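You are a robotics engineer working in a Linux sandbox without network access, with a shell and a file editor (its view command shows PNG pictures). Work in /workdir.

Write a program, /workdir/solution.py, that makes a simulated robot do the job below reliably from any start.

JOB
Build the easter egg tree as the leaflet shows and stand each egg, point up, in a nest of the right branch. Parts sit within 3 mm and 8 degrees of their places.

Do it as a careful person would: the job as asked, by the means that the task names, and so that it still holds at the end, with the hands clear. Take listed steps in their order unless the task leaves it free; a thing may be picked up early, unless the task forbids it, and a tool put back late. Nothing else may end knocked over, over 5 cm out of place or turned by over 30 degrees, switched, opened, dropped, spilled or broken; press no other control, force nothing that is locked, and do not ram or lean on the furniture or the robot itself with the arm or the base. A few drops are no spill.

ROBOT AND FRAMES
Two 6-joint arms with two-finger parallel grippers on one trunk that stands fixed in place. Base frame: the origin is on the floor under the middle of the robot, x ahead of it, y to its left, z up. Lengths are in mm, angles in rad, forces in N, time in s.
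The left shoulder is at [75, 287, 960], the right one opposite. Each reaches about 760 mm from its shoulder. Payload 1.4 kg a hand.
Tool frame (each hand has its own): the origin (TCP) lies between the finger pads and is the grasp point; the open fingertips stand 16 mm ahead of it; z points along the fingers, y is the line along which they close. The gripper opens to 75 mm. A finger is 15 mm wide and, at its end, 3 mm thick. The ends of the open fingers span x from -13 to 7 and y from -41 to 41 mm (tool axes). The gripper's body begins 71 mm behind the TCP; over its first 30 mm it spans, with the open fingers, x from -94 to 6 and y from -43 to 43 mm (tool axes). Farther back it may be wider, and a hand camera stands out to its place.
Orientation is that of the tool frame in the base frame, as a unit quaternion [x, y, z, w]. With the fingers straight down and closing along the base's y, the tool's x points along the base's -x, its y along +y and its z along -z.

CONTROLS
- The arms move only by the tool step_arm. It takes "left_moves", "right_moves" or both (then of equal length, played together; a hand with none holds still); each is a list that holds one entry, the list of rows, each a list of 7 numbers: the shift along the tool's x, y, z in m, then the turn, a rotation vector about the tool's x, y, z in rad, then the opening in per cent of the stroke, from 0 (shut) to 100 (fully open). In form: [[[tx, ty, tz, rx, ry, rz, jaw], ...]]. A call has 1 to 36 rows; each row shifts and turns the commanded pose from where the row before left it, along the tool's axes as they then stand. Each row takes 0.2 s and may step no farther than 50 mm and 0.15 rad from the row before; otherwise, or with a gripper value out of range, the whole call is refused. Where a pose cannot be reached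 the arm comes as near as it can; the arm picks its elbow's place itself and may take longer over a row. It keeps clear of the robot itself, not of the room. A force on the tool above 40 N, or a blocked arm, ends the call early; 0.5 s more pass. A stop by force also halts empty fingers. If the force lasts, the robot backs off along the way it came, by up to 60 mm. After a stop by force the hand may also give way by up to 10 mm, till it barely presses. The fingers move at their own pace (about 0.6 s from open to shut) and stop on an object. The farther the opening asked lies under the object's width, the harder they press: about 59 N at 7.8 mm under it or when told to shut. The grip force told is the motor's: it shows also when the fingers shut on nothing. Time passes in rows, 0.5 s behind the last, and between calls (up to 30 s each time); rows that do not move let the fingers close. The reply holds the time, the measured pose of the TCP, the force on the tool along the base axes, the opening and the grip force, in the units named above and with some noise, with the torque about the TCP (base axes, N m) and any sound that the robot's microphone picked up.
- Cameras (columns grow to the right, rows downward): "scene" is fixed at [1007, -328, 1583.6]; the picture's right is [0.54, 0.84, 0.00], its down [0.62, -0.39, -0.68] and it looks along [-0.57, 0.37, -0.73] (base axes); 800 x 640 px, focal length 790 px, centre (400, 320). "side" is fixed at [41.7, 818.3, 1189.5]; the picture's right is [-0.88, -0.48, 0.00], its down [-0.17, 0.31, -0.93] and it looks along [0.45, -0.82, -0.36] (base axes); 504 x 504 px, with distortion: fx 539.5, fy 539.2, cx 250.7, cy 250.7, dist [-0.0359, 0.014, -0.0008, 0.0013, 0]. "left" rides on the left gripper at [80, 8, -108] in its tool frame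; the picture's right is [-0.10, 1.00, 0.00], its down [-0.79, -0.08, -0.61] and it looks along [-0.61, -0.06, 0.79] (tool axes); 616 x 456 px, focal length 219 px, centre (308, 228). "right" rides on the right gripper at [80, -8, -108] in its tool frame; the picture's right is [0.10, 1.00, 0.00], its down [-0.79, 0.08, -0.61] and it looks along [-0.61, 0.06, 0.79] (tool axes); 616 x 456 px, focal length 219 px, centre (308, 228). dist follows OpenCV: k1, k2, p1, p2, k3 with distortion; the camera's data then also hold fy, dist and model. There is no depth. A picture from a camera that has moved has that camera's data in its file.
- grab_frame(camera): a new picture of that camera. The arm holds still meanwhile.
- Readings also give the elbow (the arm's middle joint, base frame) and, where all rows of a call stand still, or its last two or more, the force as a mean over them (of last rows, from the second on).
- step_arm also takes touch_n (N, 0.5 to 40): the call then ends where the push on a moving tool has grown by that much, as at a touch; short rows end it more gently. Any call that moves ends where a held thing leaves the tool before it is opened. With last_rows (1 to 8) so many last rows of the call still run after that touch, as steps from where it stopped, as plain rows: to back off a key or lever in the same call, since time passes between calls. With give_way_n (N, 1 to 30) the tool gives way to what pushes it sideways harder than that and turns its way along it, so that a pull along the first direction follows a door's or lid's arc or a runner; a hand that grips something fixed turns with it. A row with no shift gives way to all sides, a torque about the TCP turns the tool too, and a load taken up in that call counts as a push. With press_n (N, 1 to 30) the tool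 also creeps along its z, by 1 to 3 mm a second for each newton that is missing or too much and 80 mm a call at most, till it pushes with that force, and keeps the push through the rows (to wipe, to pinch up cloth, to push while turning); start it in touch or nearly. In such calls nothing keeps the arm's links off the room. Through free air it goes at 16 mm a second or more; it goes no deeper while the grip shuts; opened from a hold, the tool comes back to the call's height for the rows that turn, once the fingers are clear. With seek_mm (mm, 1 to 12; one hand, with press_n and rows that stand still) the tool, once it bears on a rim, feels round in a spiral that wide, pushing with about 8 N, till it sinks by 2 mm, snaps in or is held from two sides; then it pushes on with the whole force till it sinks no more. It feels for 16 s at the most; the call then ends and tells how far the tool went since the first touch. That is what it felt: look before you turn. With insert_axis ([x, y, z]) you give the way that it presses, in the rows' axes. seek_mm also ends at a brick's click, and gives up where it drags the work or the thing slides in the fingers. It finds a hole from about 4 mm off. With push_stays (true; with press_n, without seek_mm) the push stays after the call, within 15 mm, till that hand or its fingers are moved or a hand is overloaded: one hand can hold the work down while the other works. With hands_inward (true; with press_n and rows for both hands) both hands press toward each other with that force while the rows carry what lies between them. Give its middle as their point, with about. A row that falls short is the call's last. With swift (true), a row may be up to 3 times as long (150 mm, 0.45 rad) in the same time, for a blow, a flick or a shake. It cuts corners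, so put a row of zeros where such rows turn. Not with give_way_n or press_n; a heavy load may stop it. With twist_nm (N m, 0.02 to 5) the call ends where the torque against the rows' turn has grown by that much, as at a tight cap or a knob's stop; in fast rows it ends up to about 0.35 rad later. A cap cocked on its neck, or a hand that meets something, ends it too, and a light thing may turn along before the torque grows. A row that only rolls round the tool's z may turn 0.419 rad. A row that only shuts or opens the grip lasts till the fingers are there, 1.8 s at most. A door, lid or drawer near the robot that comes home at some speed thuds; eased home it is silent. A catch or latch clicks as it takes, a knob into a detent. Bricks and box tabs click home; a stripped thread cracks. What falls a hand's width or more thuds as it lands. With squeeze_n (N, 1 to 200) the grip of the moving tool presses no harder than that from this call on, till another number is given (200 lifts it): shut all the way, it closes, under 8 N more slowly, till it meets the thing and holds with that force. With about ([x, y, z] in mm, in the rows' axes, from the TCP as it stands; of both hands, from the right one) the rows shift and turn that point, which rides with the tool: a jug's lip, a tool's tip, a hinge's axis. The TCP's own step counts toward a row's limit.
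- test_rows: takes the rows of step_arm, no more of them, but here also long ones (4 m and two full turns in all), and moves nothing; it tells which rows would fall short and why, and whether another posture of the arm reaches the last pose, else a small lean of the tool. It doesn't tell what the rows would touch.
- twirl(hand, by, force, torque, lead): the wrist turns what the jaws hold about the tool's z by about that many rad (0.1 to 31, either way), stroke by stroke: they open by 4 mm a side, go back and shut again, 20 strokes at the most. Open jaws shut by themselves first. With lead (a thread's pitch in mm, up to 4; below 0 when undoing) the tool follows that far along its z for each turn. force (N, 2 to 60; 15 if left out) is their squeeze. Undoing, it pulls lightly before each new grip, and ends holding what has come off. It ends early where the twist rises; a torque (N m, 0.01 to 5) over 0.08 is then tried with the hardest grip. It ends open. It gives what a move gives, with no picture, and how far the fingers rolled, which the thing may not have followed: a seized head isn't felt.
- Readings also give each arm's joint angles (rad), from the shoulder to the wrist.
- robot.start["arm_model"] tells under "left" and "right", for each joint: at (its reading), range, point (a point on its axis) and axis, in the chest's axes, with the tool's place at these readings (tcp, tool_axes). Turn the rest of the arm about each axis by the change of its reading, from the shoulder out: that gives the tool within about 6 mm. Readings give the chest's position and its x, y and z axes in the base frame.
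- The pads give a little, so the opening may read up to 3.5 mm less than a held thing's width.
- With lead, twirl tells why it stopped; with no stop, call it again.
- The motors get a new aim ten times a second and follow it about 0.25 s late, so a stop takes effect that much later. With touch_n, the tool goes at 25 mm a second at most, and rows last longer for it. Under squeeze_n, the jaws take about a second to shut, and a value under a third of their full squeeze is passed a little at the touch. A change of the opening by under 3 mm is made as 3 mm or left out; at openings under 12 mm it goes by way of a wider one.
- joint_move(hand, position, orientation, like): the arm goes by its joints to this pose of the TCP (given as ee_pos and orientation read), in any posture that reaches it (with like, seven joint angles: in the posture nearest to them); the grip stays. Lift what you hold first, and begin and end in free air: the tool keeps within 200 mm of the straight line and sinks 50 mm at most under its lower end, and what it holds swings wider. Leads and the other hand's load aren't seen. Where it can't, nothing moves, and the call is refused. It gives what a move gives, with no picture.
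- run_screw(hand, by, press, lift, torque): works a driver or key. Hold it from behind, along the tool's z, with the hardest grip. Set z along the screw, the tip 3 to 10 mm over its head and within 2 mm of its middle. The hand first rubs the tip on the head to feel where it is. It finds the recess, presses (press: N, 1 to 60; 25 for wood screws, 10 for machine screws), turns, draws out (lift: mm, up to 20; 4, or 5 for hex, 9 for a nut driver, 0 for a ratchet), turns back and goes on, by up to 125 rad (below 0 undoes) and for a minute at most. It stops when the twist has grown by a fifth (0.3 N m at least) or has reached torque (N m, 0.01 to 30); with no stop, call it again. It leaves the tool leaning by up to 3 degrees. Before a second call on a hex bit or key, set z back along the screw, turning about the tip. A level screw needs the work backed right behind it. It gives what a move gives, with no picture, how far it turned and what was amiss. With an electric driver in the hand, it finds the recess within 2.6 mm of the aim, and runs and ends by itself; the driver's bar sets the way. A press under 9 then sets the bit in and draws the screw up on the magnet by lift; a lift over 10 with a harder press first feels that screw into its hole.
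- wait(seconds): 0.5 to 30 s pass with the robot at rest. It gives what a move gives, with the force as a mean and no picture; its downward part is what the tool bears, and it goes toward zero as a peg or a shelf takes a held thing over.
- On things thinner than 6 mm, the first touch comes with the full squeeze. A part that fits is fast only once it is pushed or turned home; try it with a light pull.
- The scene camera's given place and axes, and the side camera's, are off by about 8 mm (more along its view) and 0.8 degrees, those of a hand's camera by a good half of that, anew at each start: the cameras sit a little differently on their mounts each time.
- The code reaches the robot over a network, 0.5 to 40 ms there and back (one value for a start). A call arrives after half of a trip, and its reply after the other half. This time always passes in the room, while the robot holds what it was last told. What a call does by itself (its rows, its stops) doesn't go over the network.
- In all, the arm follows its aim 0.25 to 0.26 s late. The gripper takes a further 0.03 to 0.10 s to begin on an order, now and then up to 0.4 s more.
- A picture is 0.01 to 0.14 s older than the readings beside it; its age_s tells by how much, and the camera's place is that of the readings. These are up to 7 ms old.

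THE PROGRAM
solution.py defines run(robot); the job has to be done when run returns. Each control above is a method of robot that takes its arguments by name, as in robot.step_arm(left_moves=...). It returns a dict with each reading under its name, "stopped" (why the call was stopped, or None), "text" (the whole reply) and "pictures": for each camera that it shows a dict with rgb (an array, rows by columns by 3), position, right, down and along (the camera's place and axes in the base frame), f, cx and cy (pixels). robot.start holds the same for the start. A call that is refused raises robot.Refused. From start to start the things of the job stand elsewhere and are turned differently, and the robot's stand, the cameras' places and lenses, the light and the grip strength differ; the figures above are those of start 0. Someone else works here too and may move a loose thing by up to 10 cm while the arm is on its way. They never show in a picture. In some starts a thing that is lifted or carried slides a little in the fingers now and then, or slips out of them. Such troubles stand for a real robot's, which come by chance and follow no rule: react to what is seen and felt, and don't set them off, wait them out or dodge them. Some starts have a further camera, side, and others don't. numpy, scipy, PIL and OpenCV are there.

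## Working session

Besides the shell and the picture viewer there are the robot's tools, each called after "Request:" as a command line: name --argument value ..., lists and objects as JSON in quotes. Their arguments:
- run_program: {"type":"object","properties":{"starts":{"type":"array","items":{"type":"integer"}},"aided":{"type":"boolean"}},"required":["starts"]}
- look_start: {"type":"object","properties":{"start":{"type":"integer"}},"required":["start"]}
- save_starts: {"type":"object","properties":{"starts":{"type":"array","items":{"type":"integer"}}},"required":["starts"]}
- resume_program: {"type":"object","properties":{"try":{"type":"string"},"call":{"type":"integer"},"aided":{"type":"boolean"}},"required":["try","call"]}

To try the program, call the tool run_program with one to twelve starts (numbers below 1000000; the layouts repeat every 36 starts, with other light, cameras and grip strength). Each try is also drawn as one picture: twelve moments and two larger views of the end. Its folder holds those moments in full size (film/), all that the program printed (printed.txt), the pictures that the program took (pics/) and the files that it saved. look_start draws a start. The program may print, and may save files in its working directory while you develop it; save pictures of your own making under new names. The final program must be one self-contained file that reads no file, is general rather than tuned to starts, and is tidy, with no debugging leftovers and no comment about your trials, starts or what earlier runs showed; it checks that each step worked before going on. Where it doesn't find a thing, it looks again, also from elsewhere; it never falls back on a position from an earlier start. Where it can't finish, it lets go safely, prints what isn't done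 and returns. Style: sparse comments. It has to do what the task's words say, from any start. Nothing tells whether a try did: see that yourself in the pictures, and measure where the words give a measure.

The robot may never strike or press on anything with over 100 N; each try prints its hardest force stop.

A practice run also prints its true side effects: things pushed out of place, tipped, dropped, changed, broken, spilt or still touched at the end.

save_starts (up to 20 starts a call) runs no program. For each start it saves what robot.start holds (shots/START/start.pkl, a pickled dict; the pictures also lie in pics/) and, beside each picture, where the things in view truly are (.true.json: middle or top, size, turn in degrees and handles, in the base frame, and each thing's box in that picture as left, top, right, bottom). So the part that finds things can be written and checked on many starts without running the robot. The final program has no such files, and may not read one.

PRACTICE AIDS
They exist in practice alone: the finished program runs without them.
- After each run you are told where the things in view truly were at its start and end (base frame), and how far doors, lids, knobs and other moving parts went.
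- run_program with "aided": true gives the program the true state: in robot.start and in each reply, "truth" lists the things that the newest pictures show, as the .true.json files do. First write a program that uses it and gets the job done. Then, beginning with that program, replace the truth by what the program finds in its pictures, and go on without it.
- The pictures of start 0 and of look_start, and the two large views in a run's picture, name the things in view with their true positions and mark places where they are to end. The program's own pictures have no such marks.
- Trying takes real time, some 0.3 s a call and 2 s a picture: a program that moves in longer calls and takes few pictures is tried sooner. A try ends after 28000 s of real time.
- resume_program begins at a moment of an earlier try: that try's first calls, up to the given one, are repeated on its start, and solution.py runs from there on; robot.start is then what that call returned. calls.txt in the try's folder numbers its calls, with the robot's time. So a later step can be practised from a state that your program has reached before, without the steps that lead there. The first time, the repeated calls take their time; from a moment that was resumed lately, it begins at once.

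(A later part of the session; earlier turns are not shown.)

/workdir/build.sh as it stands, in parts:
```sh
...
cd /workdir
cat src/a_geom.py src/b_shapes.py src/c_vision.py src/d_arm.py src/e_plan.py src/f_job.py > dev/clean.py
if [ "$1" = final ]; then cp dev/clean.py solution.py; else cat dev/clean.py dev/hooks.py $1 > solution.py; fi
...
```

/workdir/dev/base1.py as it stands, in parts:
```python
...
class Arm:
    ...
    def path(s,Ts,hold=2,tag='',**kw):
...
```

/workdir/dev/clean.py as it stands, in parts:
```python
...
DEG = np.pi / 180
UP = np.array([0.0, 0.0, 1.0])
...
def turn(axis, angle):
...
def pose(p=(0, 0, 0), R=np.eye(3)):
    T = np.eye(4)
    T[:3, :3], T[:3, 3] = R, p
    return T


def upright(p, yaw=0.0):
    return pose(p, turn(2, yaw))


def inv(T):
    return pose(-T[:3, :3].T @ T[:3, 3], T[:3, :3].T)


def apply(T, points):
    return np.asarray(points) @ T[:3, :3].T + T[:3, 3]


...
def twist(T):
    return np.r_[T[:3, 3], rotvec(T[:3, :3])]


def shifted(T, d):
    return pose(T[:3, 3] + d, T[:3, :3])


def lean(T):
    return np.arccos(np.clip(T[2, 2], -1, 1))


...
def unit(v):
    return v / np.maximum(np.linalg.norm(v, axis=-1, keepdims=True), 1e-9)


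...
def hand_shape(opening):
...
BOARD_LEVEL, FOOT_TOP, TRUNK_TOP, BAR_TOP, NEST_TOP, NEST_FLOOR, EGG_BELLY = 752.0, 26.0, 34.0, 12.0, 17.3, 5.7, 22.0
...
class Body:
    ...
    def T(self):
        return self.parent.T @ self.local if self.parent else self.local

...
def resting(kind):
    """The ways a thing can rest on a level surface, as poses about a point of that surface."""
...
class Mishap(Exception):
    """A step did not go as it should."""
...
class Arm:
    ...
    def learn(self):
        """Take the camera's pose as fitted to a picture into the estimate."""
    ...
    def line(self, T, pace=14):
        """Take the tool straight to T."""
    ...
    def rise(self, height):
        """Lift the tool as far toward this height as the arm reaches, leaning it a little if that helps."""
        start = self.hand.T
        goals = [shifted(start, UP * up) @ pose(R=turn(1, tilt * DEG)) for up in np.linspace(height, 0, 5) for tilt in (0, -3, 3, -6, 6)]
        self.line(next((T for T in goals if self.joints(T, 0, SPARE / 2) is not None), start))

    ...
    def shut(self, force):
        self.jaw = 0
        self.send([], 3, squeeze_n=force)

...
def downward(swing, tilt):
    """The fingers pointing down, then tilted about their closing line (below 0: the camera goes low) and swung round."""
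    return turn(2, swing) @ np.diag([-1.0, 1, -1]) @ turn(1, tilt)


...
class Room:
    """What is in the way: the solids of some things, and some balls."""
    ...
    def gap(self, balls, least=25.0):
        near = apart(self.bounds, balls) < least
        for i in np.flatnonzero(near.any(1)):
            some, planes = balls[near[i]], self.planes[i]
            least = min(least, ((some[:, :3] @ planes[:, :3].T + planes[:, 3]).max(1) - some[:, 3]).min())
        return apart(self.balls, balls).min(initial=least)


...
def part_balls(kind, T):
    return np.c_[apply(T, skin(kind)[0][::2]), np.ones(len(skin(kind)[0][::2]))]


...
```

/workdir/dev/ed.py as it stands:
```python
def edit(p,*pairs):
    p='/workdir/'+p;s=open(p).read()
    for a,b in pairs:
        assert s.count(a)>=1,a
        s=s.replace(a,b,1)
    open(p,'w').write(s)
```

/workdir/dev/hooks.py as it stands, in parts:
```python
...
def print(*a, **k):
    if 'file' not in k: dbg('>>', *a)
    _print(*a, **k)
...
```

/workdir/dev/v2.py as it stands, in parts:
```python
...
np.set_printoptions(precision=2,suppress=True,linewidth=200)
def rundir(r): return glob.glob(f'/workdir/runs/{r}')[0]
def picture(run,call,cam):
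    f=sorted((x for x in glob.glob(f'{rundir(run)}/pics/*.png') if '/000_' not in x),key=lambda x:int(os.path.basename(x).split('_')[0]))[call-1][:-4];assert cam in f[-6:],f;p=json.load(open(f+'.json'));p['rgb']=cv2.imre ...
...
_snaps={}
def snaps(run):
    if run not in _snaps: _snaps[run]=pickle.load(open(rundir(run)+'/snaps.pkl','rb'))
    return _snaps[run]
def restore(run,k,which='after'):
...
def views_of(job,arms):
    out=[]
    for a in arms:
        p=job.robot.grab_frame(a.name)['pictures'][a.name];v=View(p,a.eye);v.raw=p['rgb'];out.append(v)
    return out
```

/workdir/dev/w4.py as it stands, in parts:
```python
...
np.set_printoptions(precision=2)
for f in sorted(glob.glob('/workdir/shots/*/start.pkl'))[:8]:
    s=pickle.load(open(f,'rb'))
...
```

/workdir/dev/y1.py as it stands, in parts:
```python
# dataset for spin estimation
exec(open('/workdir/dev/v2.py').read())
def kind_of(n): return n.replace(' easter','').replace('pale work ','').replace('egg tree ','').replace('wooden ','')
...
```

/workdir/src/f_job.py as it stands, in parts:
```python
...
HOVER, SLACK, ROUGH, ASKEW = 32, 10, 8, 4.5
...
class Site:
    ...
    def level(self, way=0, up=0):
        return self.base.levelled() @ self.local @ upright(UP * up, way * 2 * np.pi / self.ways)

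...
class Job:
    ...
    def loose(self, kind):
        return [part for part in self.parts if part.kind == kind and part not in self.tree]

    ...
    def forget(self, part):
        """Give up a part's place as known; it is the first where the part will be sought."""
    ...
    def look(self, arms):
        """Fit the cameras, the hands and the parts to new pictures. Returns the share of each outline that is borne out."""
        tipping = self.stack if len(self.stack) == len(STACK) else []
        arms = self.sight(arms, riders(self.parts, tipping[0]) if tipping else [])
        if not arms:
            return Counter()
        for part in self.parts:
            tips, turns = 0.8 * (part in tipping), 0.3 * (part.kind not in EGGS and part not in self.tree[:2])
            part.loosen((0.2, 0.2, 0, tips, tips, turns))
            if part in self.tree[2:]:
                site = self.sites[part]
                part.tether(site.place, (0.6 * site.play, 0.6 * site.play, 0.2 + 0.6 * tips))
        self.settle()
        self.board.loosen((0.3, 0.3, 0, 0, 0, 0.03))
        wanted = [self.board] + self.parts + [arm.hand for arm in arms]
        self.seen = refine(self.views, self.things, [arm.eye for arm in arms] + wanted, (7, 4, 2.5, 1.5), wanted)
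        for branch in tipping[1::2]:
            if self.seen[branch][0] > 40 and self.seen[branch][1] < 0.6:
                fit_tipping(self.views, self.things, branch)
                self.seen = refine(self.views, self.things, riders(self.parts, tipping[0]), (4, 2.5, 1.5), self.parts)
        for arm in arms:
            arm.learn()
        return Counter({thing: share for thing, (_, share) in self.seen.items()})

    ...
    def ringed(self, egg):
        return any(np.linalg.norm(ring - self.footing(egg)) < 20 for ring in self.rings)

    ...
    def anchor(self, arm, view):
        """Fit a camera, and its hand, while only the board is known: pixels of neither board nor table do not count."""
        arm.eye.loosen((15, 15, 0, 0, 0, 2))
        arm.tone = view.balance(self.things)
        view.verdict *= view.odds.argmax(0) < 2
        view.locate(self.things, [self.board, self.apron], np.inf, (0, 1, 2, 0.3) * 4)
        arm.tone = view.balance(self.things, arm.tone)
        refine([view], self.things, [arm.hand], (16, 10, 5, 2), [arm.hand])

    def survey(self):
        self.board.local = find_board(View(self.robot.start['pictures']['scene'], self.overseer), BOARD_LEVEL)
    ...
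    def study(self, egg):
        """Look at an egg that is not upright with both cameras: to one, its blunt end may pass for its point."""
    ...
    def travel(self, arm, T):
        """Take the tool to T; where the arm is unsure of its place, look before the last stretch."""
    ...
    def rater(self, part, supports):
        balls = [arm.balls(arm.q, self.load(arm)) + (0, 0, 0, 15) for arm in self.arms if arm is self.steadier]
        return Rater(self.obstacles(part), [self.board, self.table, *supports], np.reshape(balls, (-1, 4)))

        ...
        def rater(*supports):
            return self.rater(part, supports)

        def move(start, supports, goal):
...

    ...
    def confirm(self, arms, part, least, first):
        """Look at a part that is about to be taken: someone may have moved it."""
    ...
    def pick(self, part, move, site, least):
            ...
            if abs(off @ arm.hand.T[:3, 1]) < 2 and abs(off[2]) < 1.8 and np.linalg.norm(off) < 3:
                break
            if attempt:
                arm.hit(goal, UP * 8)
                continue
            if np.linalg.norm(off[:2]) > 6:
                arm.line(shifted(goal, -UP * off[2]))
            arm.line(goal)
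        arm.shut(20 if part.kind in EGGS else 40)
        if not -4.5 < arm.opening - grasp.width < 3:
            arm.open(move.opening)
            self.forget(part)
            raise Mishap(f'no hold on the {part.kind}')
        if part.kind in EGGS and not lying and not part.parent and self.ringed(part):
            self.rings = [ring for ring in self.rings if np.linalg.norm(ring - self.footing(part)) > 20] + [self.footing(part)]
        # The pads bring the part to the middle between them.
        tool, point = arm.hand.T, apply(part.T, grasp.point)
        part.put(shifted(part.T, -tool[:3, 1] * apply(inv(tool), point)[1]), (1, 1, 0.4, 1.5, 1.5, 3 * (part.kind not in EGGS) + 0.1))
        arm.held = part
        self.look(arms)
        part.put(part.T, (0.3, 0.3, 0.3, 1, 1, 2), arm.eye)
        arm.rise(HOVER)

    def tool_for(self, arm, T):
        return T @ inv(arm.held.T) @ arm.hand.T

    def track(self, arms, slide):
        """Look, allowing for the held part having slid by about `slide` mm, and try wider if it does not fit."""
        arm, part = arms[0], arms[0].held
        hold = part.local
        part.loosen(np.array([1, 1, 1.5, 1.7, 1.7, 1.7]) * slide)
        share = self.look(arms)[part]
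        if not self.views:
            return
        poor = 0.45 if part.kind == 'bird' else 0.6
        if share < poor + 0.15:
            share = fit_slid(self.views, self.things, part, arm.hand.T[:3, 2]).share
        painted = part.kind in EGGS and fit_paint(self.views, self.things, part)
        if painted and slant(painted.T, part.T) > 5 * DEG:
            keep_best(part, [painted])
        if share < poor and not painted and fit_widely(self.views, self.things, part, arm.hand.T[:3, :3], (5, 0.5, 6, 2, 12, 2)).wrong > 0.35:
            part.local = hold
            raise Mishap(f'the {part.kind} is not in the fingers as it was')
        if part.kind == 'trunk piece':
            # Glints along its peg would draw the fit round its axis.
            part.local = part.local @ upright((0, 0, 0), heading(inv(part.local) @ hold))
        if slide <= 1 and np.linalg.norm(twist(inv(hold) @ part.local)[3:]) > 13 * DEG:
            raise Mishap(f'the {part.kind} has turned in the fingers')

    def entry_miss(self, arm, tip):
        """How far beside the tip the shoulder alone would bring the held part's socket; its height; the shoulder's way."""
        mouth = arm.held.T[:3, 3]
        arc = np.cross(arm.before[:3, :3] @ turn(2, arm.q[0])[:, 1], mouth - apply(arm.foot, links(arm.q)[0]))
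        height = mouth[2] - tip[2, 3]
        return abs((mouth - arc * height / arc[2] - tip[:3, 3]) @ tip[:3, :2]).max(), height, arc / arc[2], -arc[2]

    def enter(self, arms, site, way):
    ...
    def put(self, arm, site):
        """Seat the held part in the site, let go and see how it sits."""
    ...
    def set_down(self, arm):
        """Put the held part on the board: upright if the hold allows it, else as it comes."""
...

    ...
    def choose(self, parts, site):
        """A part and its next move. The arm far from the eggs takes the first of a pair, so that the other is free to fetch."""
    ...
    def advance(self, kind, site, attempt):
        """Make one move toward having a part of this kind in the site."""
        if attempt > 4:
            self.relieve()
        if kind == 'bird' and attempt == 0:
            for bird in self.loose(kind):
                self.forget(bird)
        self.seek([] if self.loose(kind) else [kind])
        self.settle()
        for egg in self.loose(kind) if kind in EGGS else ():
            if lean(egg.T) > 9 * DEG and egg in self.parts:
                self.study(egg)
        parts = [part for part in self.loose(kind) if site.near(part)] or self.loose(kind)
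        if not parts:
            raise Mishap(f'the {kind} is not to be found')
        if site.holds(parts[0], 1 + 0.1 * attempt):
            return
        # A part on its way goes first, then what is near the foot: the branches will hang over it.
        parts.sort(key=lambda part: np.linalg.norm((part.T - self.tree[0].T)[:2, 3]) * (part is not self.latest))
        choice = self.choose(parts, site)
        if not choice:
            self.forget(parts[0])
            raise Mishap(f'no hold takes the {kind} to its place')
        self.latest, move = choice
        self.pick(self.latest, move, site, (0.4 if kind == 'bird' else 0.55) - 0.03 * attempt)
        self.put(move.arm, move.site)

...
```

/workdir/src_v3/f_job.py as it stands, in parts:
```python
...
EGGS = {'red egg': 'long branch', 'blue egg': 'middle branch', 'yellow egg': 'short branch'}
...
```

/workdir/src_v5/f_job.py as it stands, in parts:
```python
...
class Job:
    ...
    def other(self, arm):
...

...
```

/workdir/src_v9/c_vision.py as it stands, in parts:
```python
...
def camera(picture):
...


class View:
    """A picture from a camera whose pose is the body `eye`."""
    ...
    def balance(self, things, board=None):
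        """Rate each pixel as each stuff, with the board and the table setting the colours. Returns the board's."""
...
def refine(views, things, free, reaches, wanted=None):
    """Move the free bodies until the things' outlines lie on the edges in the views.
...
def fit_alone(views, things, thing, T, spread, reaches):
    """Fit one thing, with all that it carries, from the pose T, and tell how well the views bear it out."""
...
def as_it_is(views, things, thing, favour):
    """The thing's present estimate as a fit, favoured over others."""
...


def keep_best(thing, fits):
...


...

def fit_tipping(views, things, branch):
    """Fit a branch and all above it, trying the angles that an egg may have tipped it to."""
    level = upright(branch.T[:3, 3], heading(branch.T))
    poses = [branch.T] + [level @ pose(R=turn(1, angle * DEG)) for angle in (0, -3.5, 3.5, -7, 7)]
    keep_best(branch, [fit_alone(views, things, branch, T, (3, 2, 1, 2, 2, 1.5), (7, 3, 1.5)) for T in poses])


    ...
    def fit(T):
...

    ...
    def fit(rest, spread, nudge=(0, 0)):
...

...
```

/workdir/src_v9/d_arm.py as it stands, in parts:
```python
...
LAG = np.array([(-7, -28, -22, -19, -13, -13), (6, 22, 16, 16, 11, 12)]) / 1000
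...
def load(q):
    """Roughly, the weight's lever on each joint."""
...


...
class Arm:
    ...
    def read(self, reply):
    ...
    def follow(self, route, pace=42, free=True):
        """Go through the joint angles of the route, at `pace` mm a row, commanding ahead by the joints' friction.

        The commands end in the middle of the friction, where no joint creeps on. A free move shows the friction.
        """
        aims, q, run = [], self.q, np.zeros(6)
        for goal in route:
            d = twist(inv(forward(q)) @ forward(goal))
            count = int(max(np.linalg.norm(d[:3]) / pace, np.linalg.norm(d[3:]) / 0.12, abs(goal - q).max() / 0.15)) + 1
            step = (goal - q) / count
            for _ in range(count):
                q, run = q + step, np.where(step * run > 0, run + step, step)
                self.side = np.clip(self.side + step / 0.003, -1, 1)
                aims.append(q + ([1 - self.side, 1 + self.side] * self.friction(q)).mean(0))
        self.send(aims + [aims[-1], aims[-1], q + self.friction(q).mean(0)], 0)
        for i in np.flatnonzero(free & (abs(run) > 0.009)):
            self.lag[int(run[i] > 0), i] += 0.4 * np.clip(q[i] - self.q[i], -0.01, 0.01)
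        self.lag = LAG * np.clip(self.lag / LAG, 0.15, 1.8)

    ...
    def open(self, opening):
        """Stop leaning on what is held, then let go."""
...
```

```bash
cd /workdir; export OMP_NUM_THREADS=1; cp -r src src_v10; cat > /tmp/e.py <<'EOF'
import sys; sys.path.insert(0,'dev')
from ed import edit
edit('src/d_arm.py',
("self.lag = LAG * np.clip(self.lag / LAG, 0.15, 1.8)", "self.lag = LAG * np.clip(self.lag / LAG, [[0.15], [-0.5]], (3, 1.8, 1.8, 1.8, 2.6, 2.2))"))
edit('src/c_vision.py',
('''def fit_tipping(views, things, branch):''', '''def fit_hand(view, things, hand, usual):
    """Fit a hand to its own camera's picture from all round its usual place: one finger's edge may pass for another."""
    fits = [as_it_is([view], things, hand, 0.1)]
    for nudge in product((0, -7, 7), (0, -8, 8), (0, -7, 7)):
        fits.append(fit_alone([view], things, hand, usual @ pose(nudge), (4, 4, 4, 0.3, 0.3, 0.3), (10, 5, 3, 1.5)))
        if fits[-1].share > 0.85:
            break
    return keep_best(hand, fits)


def fit_tipping(views, things, branch):'''))
EOF
python3 /tmp/e.py; cat > dev/h1.py <<'EOF'
exec(open('/workdir/dev/v2.py').read())
# anchor replay: old fit against the multi-start fit, judged by the run's last estimate
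for d in sorted(glob.glob('/workdir/runs/'+sys.argv[1])):
    run=d.split('/')[-1];S=snaps(run);job,_=restore(run,0,'before');job.parts=[];out=[]
    for i,a in enumerate(job.arms):
        fin=S[-1]['after']['bodies'][-4+i][1]
        a.opening=75;a.hand.solids=hand_shape(74.9)
        if i==0:
            st=pickle.load(open(glob.glob('/workdir/shots/*/start.pkl')[0],'rb'))
        p=picture(run,1+i,a.name);a.eye.local=camera(p);v=View(p,a.eye);a.eye.cov=np.diag(np.repeat([15,.05],3)**2)
        a.hand.put(a.eye.T@inv(a.mount),(4,4,4,.3,.3,.3),a.eye)
        job.arms[1-i].eye.local=camera(picture(run,2-i,job.arms[1-i].name))
        for b in job.arms: b.forearm.local=pose((0,0,3000))
        job.anchor(a,v);old=a.hand.local;t=time.time()
        f=fit_hand(v,job.things,a.hand,a.eye.T@inv(a.mount))
        out.append('%s old %4.1f new %4.1f share %.2f %s %.1fs'%(a.name[0],np.linalg.norm((old-fin)[:3,3]),np.linalg.norm((a.hand.local-fin)[:3,3]),f.share,twist(a.mount@a.hand.local)[:3].round(1),time.time()-t))
    print(run[-3:],' | '.join(out),flush=True);_snaps.clear()
EOF
(python3 dev/h1.py '019*' > /tmp/h19.txt 2>&1 &); python3 dev/h1.py '018*' > /tmp/h18.txt 2>&1; sleep 5; cat /tmp/h19.txt /tmp/h18.txt
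```

```text
Traceback (most recent call last):
  File "/workdir/dev/h1.py", line 15, in <module>
    f=fit_hand(v,job.things,a.hand,a.eye.T@inv(a.mount))
  File "c_vision", line 414, in fit_hand
  File "c_vision", line 383, in as_it_is
  File "c_vision", line 374, in fit_alone
  File "c_vision", line 271, in likeness
  File "c_vision", line 256, in skin
KeyError: 'hand'
Traceback (most recent call last):
  File "/workdir/dev/h1.py", line 15, in <module>
    f=fit_hand(v,job.things,a.hand,a.eye.T@inv(a.mount))
  File "c_vision", line 414, in fit_hand
  File "c_vision", line 383, in as_it_is
  File "c_vision", line 374, in fit_alone
  File "c_vision", line 271, in likeness
  File "c_vision", line 256, in skin
KeyError: 'hand'
```

```bash
cd /workdir; export OMP_NUM_THREADS=1; cat > /tmp/e.py <<'EOF'
import sys; sys.path.insert(0,'dev')
from ed import edit
edit('src/c_vision.py',
('''    fits = [as_it_is([view], things, hand, 0.1)]
    for nudge in product((0, -7, 7), (0, -8, 8), (0, -7, 7)):
        fits.append(fit_alone([view], things, hand, usual @ pose(nudge), (4, 4, 4, 0.3, 0.3, 0.3), (10, 5, 3, 1.5)))
        if fits[-1].share > 0.85:
            break
    return keep_best(hand, fits)
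''', '''    def fit(T, reaches):
        hand.put(T, (4, 4, 4, 0.3, 0.3, 0.3), hand.parent)
        share = refine([view], things, [hand], reaches, [hand])[hand][1]
        return SimpleNamespace(quality=share, T=hand.T, cov=hand.cov)

    fits = [fit(hand.T, (3, 1.5))]
    fits[0].quality += 0.1
    for nudge in product((0, -7, 7), (0, -8, 8), (0, -7, 7)):
        if fits[-1].quality > 0.85:
            break
        fits.append(fit(usual @ pose(nudge), (10, 5, 3, 1.5)))
    return keep_best(hand, fits)
'''))
EOF
python3 /tmp/e.py; sed -i 's/f\.share/f.quality/' dev/h1.py
(python3 dev/h1.py '019*' > /tmp/h19.txt 2>&1 &); python3 dev/h1.py '018*' > /tmp/h18.txt 2>&1; sleep 5; cat /tmp/h19.txt /tmp/h18.txt
```

```text
252 l old  0.5 new  0.5 share 1.08 [-6.2  0.2  4.1] 0.0s | r old  0.3 new  0.2 share 1.06 [-7.9  4.4  8.8] 0.0s
253 l old  0.3 new  0.3 share 1.06 [-1.3 -1.3  1. ] 0.0s | r old  0.5 new  0.6 share 1.04 [0.1 3.2 2.9] 0.0s
254 l old  0.3 new  0.3 share 1.06 [ 8.6  0.6 -1. ] 0.0s | r old  0.3 new  0.1 share 1.10 [-5.7 -4.1  7.8] 0.0s
256 l old  0.4 new  0.4 share 1.04 [-1.8  4.   2.8] 0.0s | r old  0.1 new  2.5 share 0.93 [-2.9 -2.8 -3.5] 0.1s
258 l old  0.2 new  0.2 share 1.06 [-1.3 -1.2  4.1] 0.0s | r old  0.2 new  0.3 share 1.02 [-0.8  4.  -5.1] 0.0s
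259 l old  0.5 new 14.9 share 0.96 [14.  -0.7 -8.9] 0.8s | r old  0.1 new  0.1 share 1.07 [-1.4  3.3 -0.2] 0.0s
260 l old  0.2 new  0.5 share 1.01 [ 2.6 -5.7 -5.3] 0.0s | r old  0.7 new  0.6 share 1.04 [-0.8  2.5 -1.9] 0.0s
261 l old  0.5 new  0.4 share 1.06 [2.1 2.1 0.3] 0.0s | r old  0.4 new  0.1 share 1.08 [ 7.6 -1.9 -7.6] 0.0s
263 l old  0.6 new 15.2 share 0.85 [-6.8  3.3  5.7] 0.2s | r old  0.2 new  0.1 share 1.07 [ 1.1 -0.2 -1.1] 0.0s
264 l old  0.2 new  0.1 share 1.08 [ 1.2 -1.8  2.3] 0.0s | r old  0.4 new  0.3 share 1.09 [-0.4 -4.1  0. ] 0.0s
267 l old  0.5 new  0.4 share 1.07 [3.9 0.2 0.6] 0.0s | r old  0.4 new  0.5 share 1.01 [-0.8  5.1 -0.7] 0.0s
268 l old  0.6 new  0.4 share 1.06 [-1.   2.2  0.1] 0.0s | r old  0.1 new  0.1 share 1.08 [-3.3 -0.4 -3. ] 0.0s
219 l old  0.7 new  0.8 share 1.03 [-4.4 -0.8  3.7] 0.0s | r old  0.2 new  0.4 share 1.06 [ 2.6  3.2 -2. ] 0.0s
221 l old  0.3 new  0.4 share 1.05 [-1.7  0.3  4.5] 0.1s | r old  0.2 new  0.1 share 1.09 [-1.4 -0.9  5. ] 0.0s
226 l old  0.4 new  0.3 share 1.08 [ 2.2 -1.9 -4.6] 0.0s | r old  0.7 new  0.3 share 1.03 [-4.5  3.3  5.6] 0.0s
229 l old  0.2 new  0.4 share 1.03 [-1.6 -2.4  3.5] 0.0s | r old  0.3 new  0.3 share 1.05 [ 4.3  1.9 -0.9] 0.0s
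230 l old  0.6 new  0.3 share 1.05 [ 0.9 -0.3 -3.8] 0.0s | r old  0.3 new  0.4 share 1.07 [-5.9  1.2  9.6] 0.0s
234 l old  0.4 new  0.4 share 1.01 [ 1.3 -2.7  0.3] 0.0s | r old  0.1 new  0.1 share 1.06 [-2.3 -3.7  1. ] 0.0s
236 l old  0.4 new  0.3 share 1.04 [0.2 1.1 1.9] 0.0s | r old  0.2 new  0.2 share 1.07 [ 5.1  0.6 -1. ] 0.0s
238 l old  0.8 new  0.8 share 1.04 [ 1.9 -3.6 -1.3] 0.0s | r old  0.4 new  0.4 share 1.07 [ 6.  -5.6  2.3] 0.0s
240 l old  0.5 new  0.3 share 1.07 [ 0.  -0.2  5.2] 0.0s | r old  0.4 new  0.5 share 1.08 [ 4.2 -4.7  1.8] 0.0s
242 l old  0.6 new  0.7 share 1.08 [4.2 3.1 2.1] 0.0s | r old  0.2 new  0.6 share 1.04 [ 0.6 -9.6  9.3] 0.0s
245 l old  0.3 new  0.4 share 1.04 [-0.2 -0.1  1.5] 0.0s | r old  0.5 new  0.5 share 1.08 [-3.  -5.9 -0.9] 0.0s
248 l old  0.3 new  0.4 share 1.06 [ 4.  -3.9 -1.1] 0.0s | r old  0.5 new  0.1 share 1.07 [ 6.3  0.5 -3. ] 0.0s
```

```bash
cd /workdir; export OMP_NUM_THREADS=1; cat > /tmp/e.py <<'EOF'
import sys,re; sys.path.insert(0,'dev')
from ed import edit
s=open('src/c_vision.py').read()
a,b=s.index('def fit_hand('),s.index('def fit_tipping(')
s=s[:a]+'''def fit_hand(view, things, hand, usual):
    """If a hand fits its own camera's picture badly, try from all round its usual pose: one edge may pass for another."""
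    def fit(reaches, favour):
        count, share = refine([view], things, [hand], reaches, [hand])[hand]
        return SimpleNamespace(quality=share * min(count / 100, 1) + favour, T=hand.T, cov=hand.cov)

    fits = [fit((3, 1.5), 0.12)]
    for z, y, x in product((0, -8, 8, -16, 16), (0, -7, 7), (0, -7, 7)):
        if fits[-1].quality > 0.87:
            break
        hand.put(view.eye.T @ shifted(usual, (x, y, z)), (4, 4, 4, 0.3, 0.3, 0.3), view.eye)
        fits.append(fit((10, 5, 3, 1.5), 0))
    keep_best(hand, fits[:1] + [other for other in fits if other.quality > 0.75])


'''+s[b:]
open('src/c_vision.py','w').write(s)
edit('src/f_job.py',
('''        refine([view], self.things, [arm.hand], (16, 10, 5, 2), [arm.hand])
''','''        refine([view], self.things, [arm.hand], (16, 10, 5, 2), [arm.hand])
        fit_hand(view, self.things, arm.hand, inv(arm.mount))
'''),
('''        for arm in arms:
            arm.learn()
        return Counter(''','''        for arm, view in zip(arms, self.views):
            if self.seen[arm.hand][1] < 0.6 and arm.jaw:
                fit_hand(view, self.things, arm.hand, inv(arm.mount))
            arm.learn()
        return Counter('''))
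EOF
python3 /tmp/e.py
cat > dev/h2.py <<'EOF'
exec(open('/workdir/dev/v2.py').read())
import re
# refit the hand in every look where its share was poor
for d in sorted(glob.glob('/workdir/runs/'+sys.argv[1])):
    run=d.split('/')[-1];t=open(d+'/log.txt').read();ks=[int(k) for k in re.findall(r'look#(\d+) .*ha:',t)];out=[];n=0;t0=time.time()
    for k in ks[::max(1,len(ks)//14)]:
        job,arms=restore(run,k)
        for a,v in zip(arms,views_of(job,arms)):
            if not a.jaw: continue
            v.balance(job.things,a.tone);old=a.hand.local;n+=1
            fit_hand(v,job.things,a.hand,inv(a.mount))
            if np.linalg.norm((a.hand.local-old)[:3,3])>0.8: out.append('%d%s%s'%(k,a.name[0],twist(a.mount@a.hand.local)[:3].round(1)))
    print(run[-3:],len(ks),n,'%.0fs'%(time.time()-t0),*out,flush=True);_snaps.clear()
EOF
(python3 dev/h2.py '019*' > /tmp/h19.txt 2>&1 &); python3 dev/h2.py '01[78]*' > /tmp/h18.txt 2>&1; while pgrep -f h2.py >/dev/null; do sleep 2; done; cat /tmp/h19.txt /tmp/h18.txt
```

```text
252 15 14 9s
253 11 11 1s
254 8 7 3s
256 26 26 4s 145r[-1.1 -2.9 -6.3]
258 17 19 4s
259 175 15 6s 0l[13.9 -0.7 -8.4] 75l[14.3 -0.7 -9.2] 99l[14.5 -0.7 -9.5] 111l[14.3 -0.7 -9. ] 123l[14.4 -0.7 -9.1] 135l[ 14.9  -0.7 -10.4] 147l[14.6 -0.7 -8.7] 159l[14.3 -0.7 -8.7] 171l[14.8 -0.7 -9.9]
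260 27 27 7s
261 34 16 2s
263 142 13 4s 0l[-6.5  3.5  4.3] 32l[-5.3  3.4  1.9] 82l[-5.1  3.5  1.7] 114l[-6.1  3.4  3.2] 149l[-6.1  3.4  3.5] 170l[-6.3  3.4  3.6]
264 37 20 4s
267 6 5 1s
268 71 15 4s
174 44 15 5s
182 12 11 3s
186 6 5 1s
187 3 3 0s
219 12 11 1s
221 12 11 1s
226 1 0 0s
229 37 19 3s
230 17 17 3s
234 23 18 7s
236 16 15 5s
238 13 11 13s
240 19 20 4s
242 4 3 1s
245 28 15 1s
248 0 0 0s
```

```bash
cd /workdir; export OMP_NUM_THREADS=1; sed -i 's/if self.seen\[arm.hand\]\[1\] < 0.6 and arm.jaw:/if self.seen[arm.hand][1] < 0.75 and arm.jaw:/' src/f_job.py
sed -i "s/r'look#(\\\\d+) .\*ha:'/r'look#(\\\\d+) '/; s/len(ks)\/\/14/len(ks)\/\/30/" dev/h2.py; grep -n findall dev/h2.py
(python3 dev/h2.py '019*' > /tmp/h19.txt 2>&1 &); python3 dev/h2.py '01[78]*' > /tmp/h18.txt 2>&1; while pgrep -f h2.py >/dev/null; do sleep 2; done; cat /tmp/h19.txt /tmp/h18.txt | cut -c1-200
```

```text
5:    run=d.split('/')[-1];t=open(d+'/log.txt').read();ks=[int(k) for k in re.findall(r'look#(\d+) ',t)];out=[];n=0;t0=time.time()
252 175 30 10s
253 152 28 3s
254 153 23 10s
256 287 27 5s 145r[-1.1 -2.9 -6.3]
258 168 31 7s
259 177 35 13s 0l[13.9 -0.7 -8.4] 6l[14.4 -0.7 -9.1] 71l[ 15.   -0.6 -11.2] 96l[14.7 -0.7 -9.8] 101l[14.5 -0.7 -9.4] 106l[14.4 -0.7 -9.4] 111l[14.3 -0.7 -9. ] 116l[14.3 -0.7 -9.1] 121l[14.3 -0.7 -9. ]
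260 166 33 6s 21l[ 3.3 -5.6 -6.2]
261 163 32 4s
263 172 37 13s 0l[-6.5  3.5  4.3] 6l[-6.8  3.4  4.6] 16l[-5.2  3.4  1.9] 31l[-4.2  3.3  0.4] 36l[-4.9  3.4  1.6] 46l[-5.8  3.4  3. ] 71l[-5.3  3.3  2. ] 81l[-5.4  3.5  2.1] 101l[-5.1  3.5  1.4] 116l[-
264 160 31 6s
267 157 32 13s 101r[ 1.2  4.6 -3.9]
268 285 32 9s
174 233 30 5s
182 194 30 8s 13r[-1.5 -0.6 -4.9]
186 248 28 8s
187 206 29 4s
219 150 26 5s
221 232 22 2s
226 189 32 6s
229 175 30 4s
230 165 31 10s 111l[ 1.7 -0.1 -5.8]
234 169 32 7s
236 175 33 12s 66l[ 1.8  1.1 -1.5]
238 155 30 10s 101r[ 8.4 -5.7 -2.4]
240 167 31 8s
242 148 33 8s
245 155 29 3s
248 154 27 4s
```

```bash
cd /workdir; export OMP_NUM_THREADS=1; grep "look#14[3-7] " runs/019_start256/log.txt | cut -c1-150; sed -i 's/if self.seen\[arm.hand\]\[1\] < 0.75 and arm.jaw:/if self.seen[arm.hand][1] < (0.75 if arm.jaw == STROKE else 0.35) and arm.jaw:/' src/f_job.py; grep -n "fit_hand" src/*.py; grep -n "look#14[0-1] \|look#133" runs/019_start263/log.txt | cut -c1-100; S=616 N=2 python3 dev/sh.py 263 - 100 141 132
```

```text
[575 847s] look#143 r 0.2mm 0.0deg m0.65 l 0.1mm 0.0deg m0.59 held [0.1 0.1 0.1] [-0.1 -0.2  0.1] tp:189/83 ha:198/52 1.0s
[578 850s] look#144 r 0.5mm 0.1deg m0.52 l 0.1mm 0.0deg m0.55 held [ 0.3 -0.1  0.2] [ 0.4 -0.4 -0. ] tp:169/78 ha:198/51 0.9s
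[583 854s] look#145 r 1.2mm 0.1deg m0.62 l 0.1mm 0.0deg m0.71 ha:184/59 0.9s
[585 859s] look#146 l 1.2mm 0.3deg m0.74  0.5s
[587 862s] look#147 l 0.3mm 0.1deg m0.76  0.4s
src/c_vision.py:412:def fit_hand(view, things, hand, usual):
src/f_job.py:142:                fit_hand(view, self.things, arm.hand, inv(arm.mount))
src/f_job.py:235:        fit_hand(view, self.things, arm.hand, inv(arm.mount))
559:[412 763s] look#133 l 0.8mm 0.1deg m0.49  0.9s
592:[432 845s] look#140 l 2.6mm 0.4deg m0.64 mb:18/11 ha:128/29 0.5s
597:[436 854s] look#141 l 1.7mm 0.4deg m0.54 r 0.5mm 0.2deg m0.78 fo:158/54 lb:145/57 1.6s
```

View /workdir/dev/a.png

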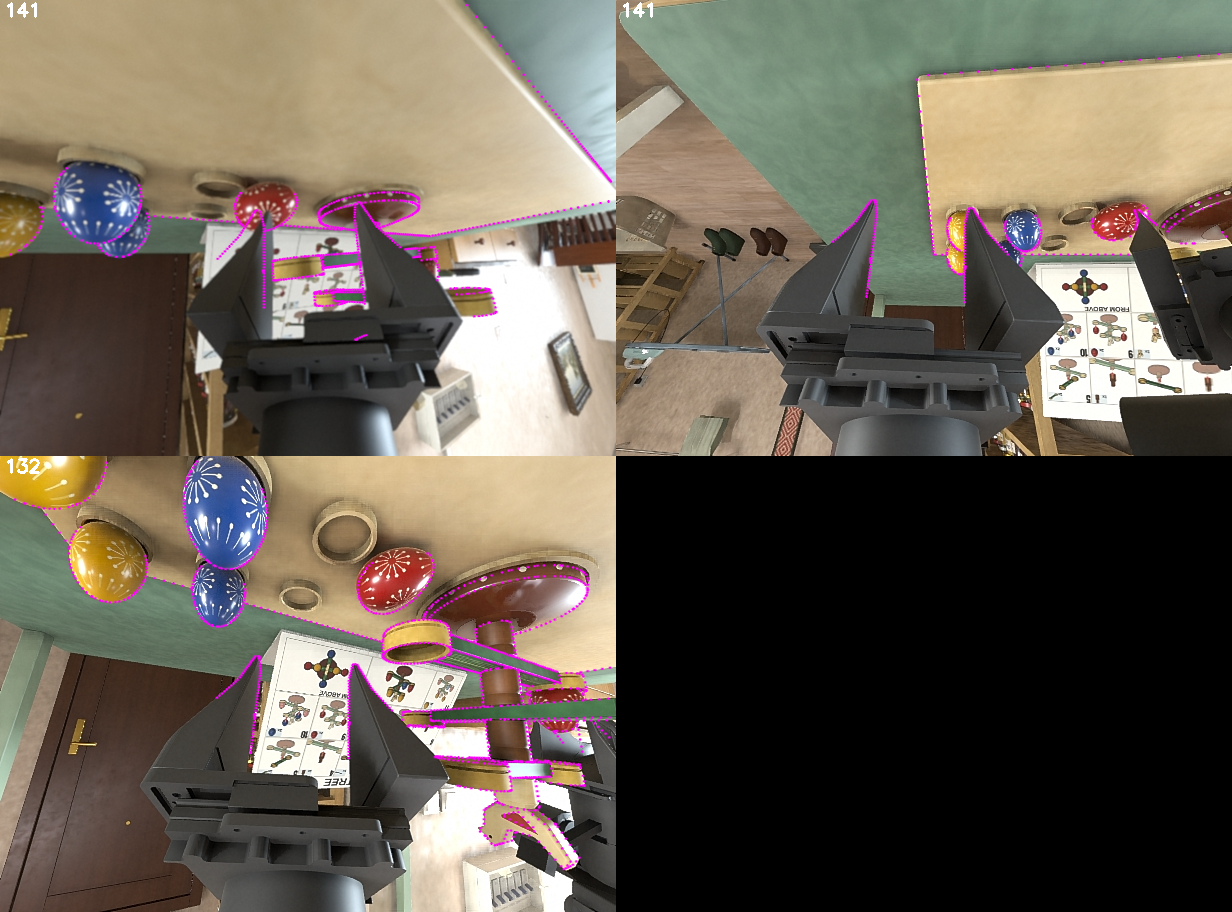

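```bash
cd /workdir; sed -i 's/if self.seen\[arm.hand\]\[1\] < (0.75 if arm.jaw == STROKE else 0.35) and arm.jaw:/if self.seen[arm.hand][1] < 0.5 and arm.jaw:/' src/f_job.py; for d in runs/01[1-9]_*; do grep -A1 ">> .*\(held thing left\|is lost\)" $d/log.txt | grep FORGET | sed "s|^|$(basename $d) |" | cut -c1-90; done; ls -d runs/01[1-9]_* | wc -l; grep -h "plan .*egg.*lean 10[0-9]" runs/01[5-9]_*/log.txt | cut -c1-140 | grep -v "cost inf" | head -30
```

```text
011_start43 [572 851s] FORGET yellow egg [ 575.4 -269.9  788.1] lean 1.3 hd -1.3
011_start51 [486 744s] FORGET yellow egg [484.1 -20.9 874.4] lean 0.8 hd 8.5
013_start74 [344 577s] FORGET blue egg [ 424.4 -180.2  919.2] lean 5.2 hd -11.1
013_start83 [479 740s] FORGET long branch [340.3 203.5 777.2] lean 18.5 hd 98.5
013_start83 [549 858s] FORGET long branch [352.1 126.8 782. ] lean 5.2 hd 113.5
013_start92 [58 110s] FORGET long branch [622.2 328.9 784.4] lean 0.9 hd 90.2
014_start115 [787 1065s] FORGET long branch [435.    3.8 852.7] lean 4.6 hd -96.0
016_start178 [56 129s] FORGET long branch [417.7 322.1 809.2] lean 1.3 hd 131.9
019_start263 [400 715s] FORGET red egg [531.1  17.6 873.3] lean 2.2 hd 42.9
019_start268 [1063 1617s] FORGET yellow egg [ 526.9 -208.9  789.3] lean 1.5 hd -0.5
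77
[469 799s] plan 0.7s red egg [ 417.7 -163.3  778.9] lean 104.9 hd 173.9 cost 3.7 right to long branch [505.7 -98.1 818.3] tilt 55 rough 0
[476 818s] plan 0.6s red egg [ 418.  -162.2  778.8] lean 105.0 hd 174.0 cost 3.7 right to long branch [506.1 -98.3 817. ] tilt 55 rough 0
[591 1024s] plan 22.5s red egg [ 380.2 -160.4  779. ] lean 104.5 hd -7.8 cost 22.8 right to board [ 372.1 -120.3  779. ] tilt -60 rough 0
[412 763s] plan 44.5s red egg [510.6  12.6 779. ] lean 104.0 hd 138.2 cost 84.0 left to board [372.6 509.9 778.8] tilt 90 rough 0
[499 1199s] plan 42.7s red egg [496.8   2.1 779. ] lean 104.0 hd 129.4 cost 94.4 right to board [ 410.9 -186.8  778.8] tilt 60 rough 0
grep: runs/015_start0/log.txt: No such file or directory
```

```bash
cd /workdir; export OMP_NUM_THREADS=1; cat > /tmp/e.py <<'EOF'
import sys,re; sys.path.insert(0,'dev')
from ed import edit
edit('src/f_job.py',
('''        arm.shut(20 if part.kind in EGGS else 40)
        if not -4.5 < arm.opening - grasp.width < 3:
            arm.open(move.opening)
            self.forget(part)
            raise Mishap(f'no hold on the {part.kind}')
        if part.kind in EGGS and not lying and not part.parent and self.ringed(part):
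''','''        self.grip(arms, part, grasp)
        arm.rise(HOVER)

    def grip(self, arms, part, grasp):
        arm, opening = arms[0], arms[0].jaw
        arm.shut(20 if part.kind in EGGS else 40)
        if not -4.5 < arm.opening - grasp.width < 3:
            arm.open(opening)
            self.forget(part)
            raise Mishap(f'no hold on the {part.kind}')
        if part.kind in EGGS and lean(part.T) < 0.8 and not part.parent and self.ringed(part):
'''),
('''        part.put(part.T, (0.3, 0.3, 0.3, 1, 1, 2), arm.eye)
        arm.rise(HOVER)
''','''        part.put(part.T, (0.3, 0.3, 0.3, 1, 1, 2), arm.eye)

    def side_hold(self, egg):
        """The easiest hold on a lying egg that comes in, and leaves with the egg, nearly level."""
        rate, room = self.rater(egg, []), Room([part for part in self.parts if part is not egg])
        best, point = SimpleNamespace(cost=np.inf), UP * EGG_BELLY
        for swing, tilt, up, opening in product(range(0, 360, 10), (45, 35, 25, 10, -10, -30, -45), (1, 5), (64, 54)):
            R = downward(swing * DEG, tilt * DEG)
            T, skew = pose(apply(egg.T, point) + UP * up - R[:, 2] * 6, R), abs(R[:, 1] @ egg.T[:3, 2])
            if skew > 0.62:
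                continue
            back = unit(R[:, 2] * (-1, -1, 0)) * 60 + UP * 10
            way = np.linspace(0 * back, back, 5)
            rub = max(4 - room.gap(part_balls(egg.kind, shifted(egg.T, d))) for d in way[1:])
            for arm in self.free_arms:
                cost = 10 * skew + 3 * max(rub, 0) + up / 2 + (64 - opening) / 2
                if cost < best.cost and (cost := cost + max(rate(arm, shifted(T, d), opening, 0) for d in way)) < best.cost:
                    best = SimpleNamespace(cost=cost, arm=arm, T=T, back=back, opening=opening, point=point, width=42 + 7 * skew ** 2)
        return best

    def draw_out(self, egg, hold):
        """Draw a lying egg out from under the branches and put it down in the open."""
        arm, belly = hold.arm, apply(egg.T, hold.point)
        arm.jaw = hold.opening
        self.travel(arm, shifted(hold.T, hold.back))
        for share in (0.5, 0, 0):
            self.confirm([arm], egg, 0.4, False)
            arm.line(shifted(hold.T, apply(egg.T, hold.point) - belly + hold.back * share))
        try:
            self.grip([arm], egg, hold)
        finally:
            arm.line(shifted(arm.hand.T, hold.back / 2 + UP * 2))
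        arm.line(shifted(arm.hand.T, hold.back / 2))
        self.track([arm], 2)
        self.set_down(arm)
'''),
('''            if lean(egg.T) > 9 * DEG and egg in self.parts:
                self.study(egg)
''','''            if egg in self.parts and (lean(egg.T) > 9 * DEG or attempt and not egg.parent and egg is not self.latest and not self.ringed(egg)):
                self.study(egg)
'''),
('''        choice = self.choose(parts, site)
        if not choice:
''','''        choice = self.choose(parts, site)
        if kind in EGGS and lean(parts[0].T) > 1.4 and not parts[0].parent and (not choice or choice[1].cost > 40):
            hold = self.side_hold(parts[0])
            if hold.cost < (choice[1].cost - 20 if choice else np.inf):
                return self.draw_out(parts[0], hold)
        if not choice:
'''))
EOF
python3 /tmp/e.py
cat > dev/s1.py <<'EOF'
exec(open('/workdir/dev/v2.py').read())
job,_=restore('019_start263',141);egg=job.loose('red egg')[0];job.latest=None
rng=np.random.default_rng(int(sys.argv[1]));T0=egg.T;foot=job.tree[0].T
for i in range(int(sys.argv[2])):
    if i or sys.argv[1]!='0':
        while True:
            a=rng.uniform(0,7);p=foot[:3,3]+turn(2,rng.uniform(-2.9,-0.2))@(rng.uniform(80,140),0,0)
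            egg.local=upright(p,a)@resting('red egg')[1]
            if Room([x for x in job.parts if x is not egg]).gap(part_balls(egg.kind,egg.T))>0: break
    t=time.time();h=job.side_hold(egg)
    print(i,(apply(egg.T,UP*22)-foot[:3,3]).round(0),'hd %.0f'%(np.arctan2(egg.T[1,2],egg.T[0,2])/DEG),'cost %.1f'%h.cost,*([h.arm.name,'tilt %.0f'%(np.arcsin(h.T[2,0])/DEG),h.back.round(0),h.opening,'w %.1f'%h.width] if h.cost<1e9 else []),'%.0fs'%(time.time()-t),flush=True)
EOF
(python3 dev/s1.py 1 12 > /tmp/s1.txt 2>&1 &); python3 dev/s1.py 0 12; sleep 3; cat /tmp/s1.txt
```

```text
0 [  -8. -141.   22.] hd 120 cost 9.1 right tilt -30 [ -0. -60.  10.] 64 w 43.6 3s
1 [-47. -68.  22.] hd -105 cost 16.4 left tilt 45 [-46. -39.  10.] 64 w 44.2 4s
2 [103. -87.  22.] hd 7 cost inf 2s
3 [ 67. -90.  22.] hd -117 cost inf 2s
4 [-117.  -40.   22.] hd -16 cost 10.2 right tilt 10 [-56.  21.  10.] 64 w 42.0 3s
5 [ 95. -61.  22.] hd 70 cost inf 2s
6 [  55. -105.   22.] hd 50 cost inf 2s
7 [ -40. -134.   22.] hd -113 cost 2.8 right tilt -45 [-30. -52.  10.] 64 w 42.1 2s
8 [  59. -103.   22.] hd 33 cost inf 2s
9 [-24. -85.  22.] hd -84 cost 61.5 right tilt -45 [ 21. -56.  10.] 64 w 42.4 4s
10 [  9. -98.  22.] hd -71 cost inf 2s
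11 [119. -65.  22.] hd -165 cost inf 1s
0 [-49. -93.  22.] hd 20 cost 9.4 left tilt 35 [-52. -30.  10.] 64 w 42.2 3s
1 [ -25. -110.   22.] hd -28 cost 20.1 left tilt -45 [-59. -10.  10.] 64 w 44.5 3s
2 [ 73. -85.  22.] hd 11 cost inf 2s
3 [ 70. -68.  22.] hd 132 cost inf 2s
4 [-86. -59.  22.] hd -178 cost 7.0 left tilt 25 [-52. -30.  10.] 64 w 43.5 3s
5 [ -73. -102.   22.] hd 82 cost 5.9 left tilt 25 [-30. -52.  10.] 64 w 42.9 2s
6 [  -3. -139.   22.] hd 112 cost 5.2 right tilt -30 [ 10. -59.  10.] 64 w 42.3 1s
7 [ 66. -91.  22.] hd 26 cost inf 2s
8 [-108.  -86.   22.] hd 111 cost 3.7 right tilt -30 [ 10. -59.  10.] 64 w 42.2 1s
9 [-100.  -62.   22.] hd -153 cost 4.2 right tilt -45 [-46. -39.  10.] 64 w 42.3 2s
10 [  43. -128.   22.] hd -48 cost 80.4 right tilt 25 [ 10. -59.  10.] 54 w 43.8 2s
11 [  11. -107.   22.] hd 16 cost 21.1 left tilt 45 [-52. -30.  10.] 64 w 42.4 3s
```

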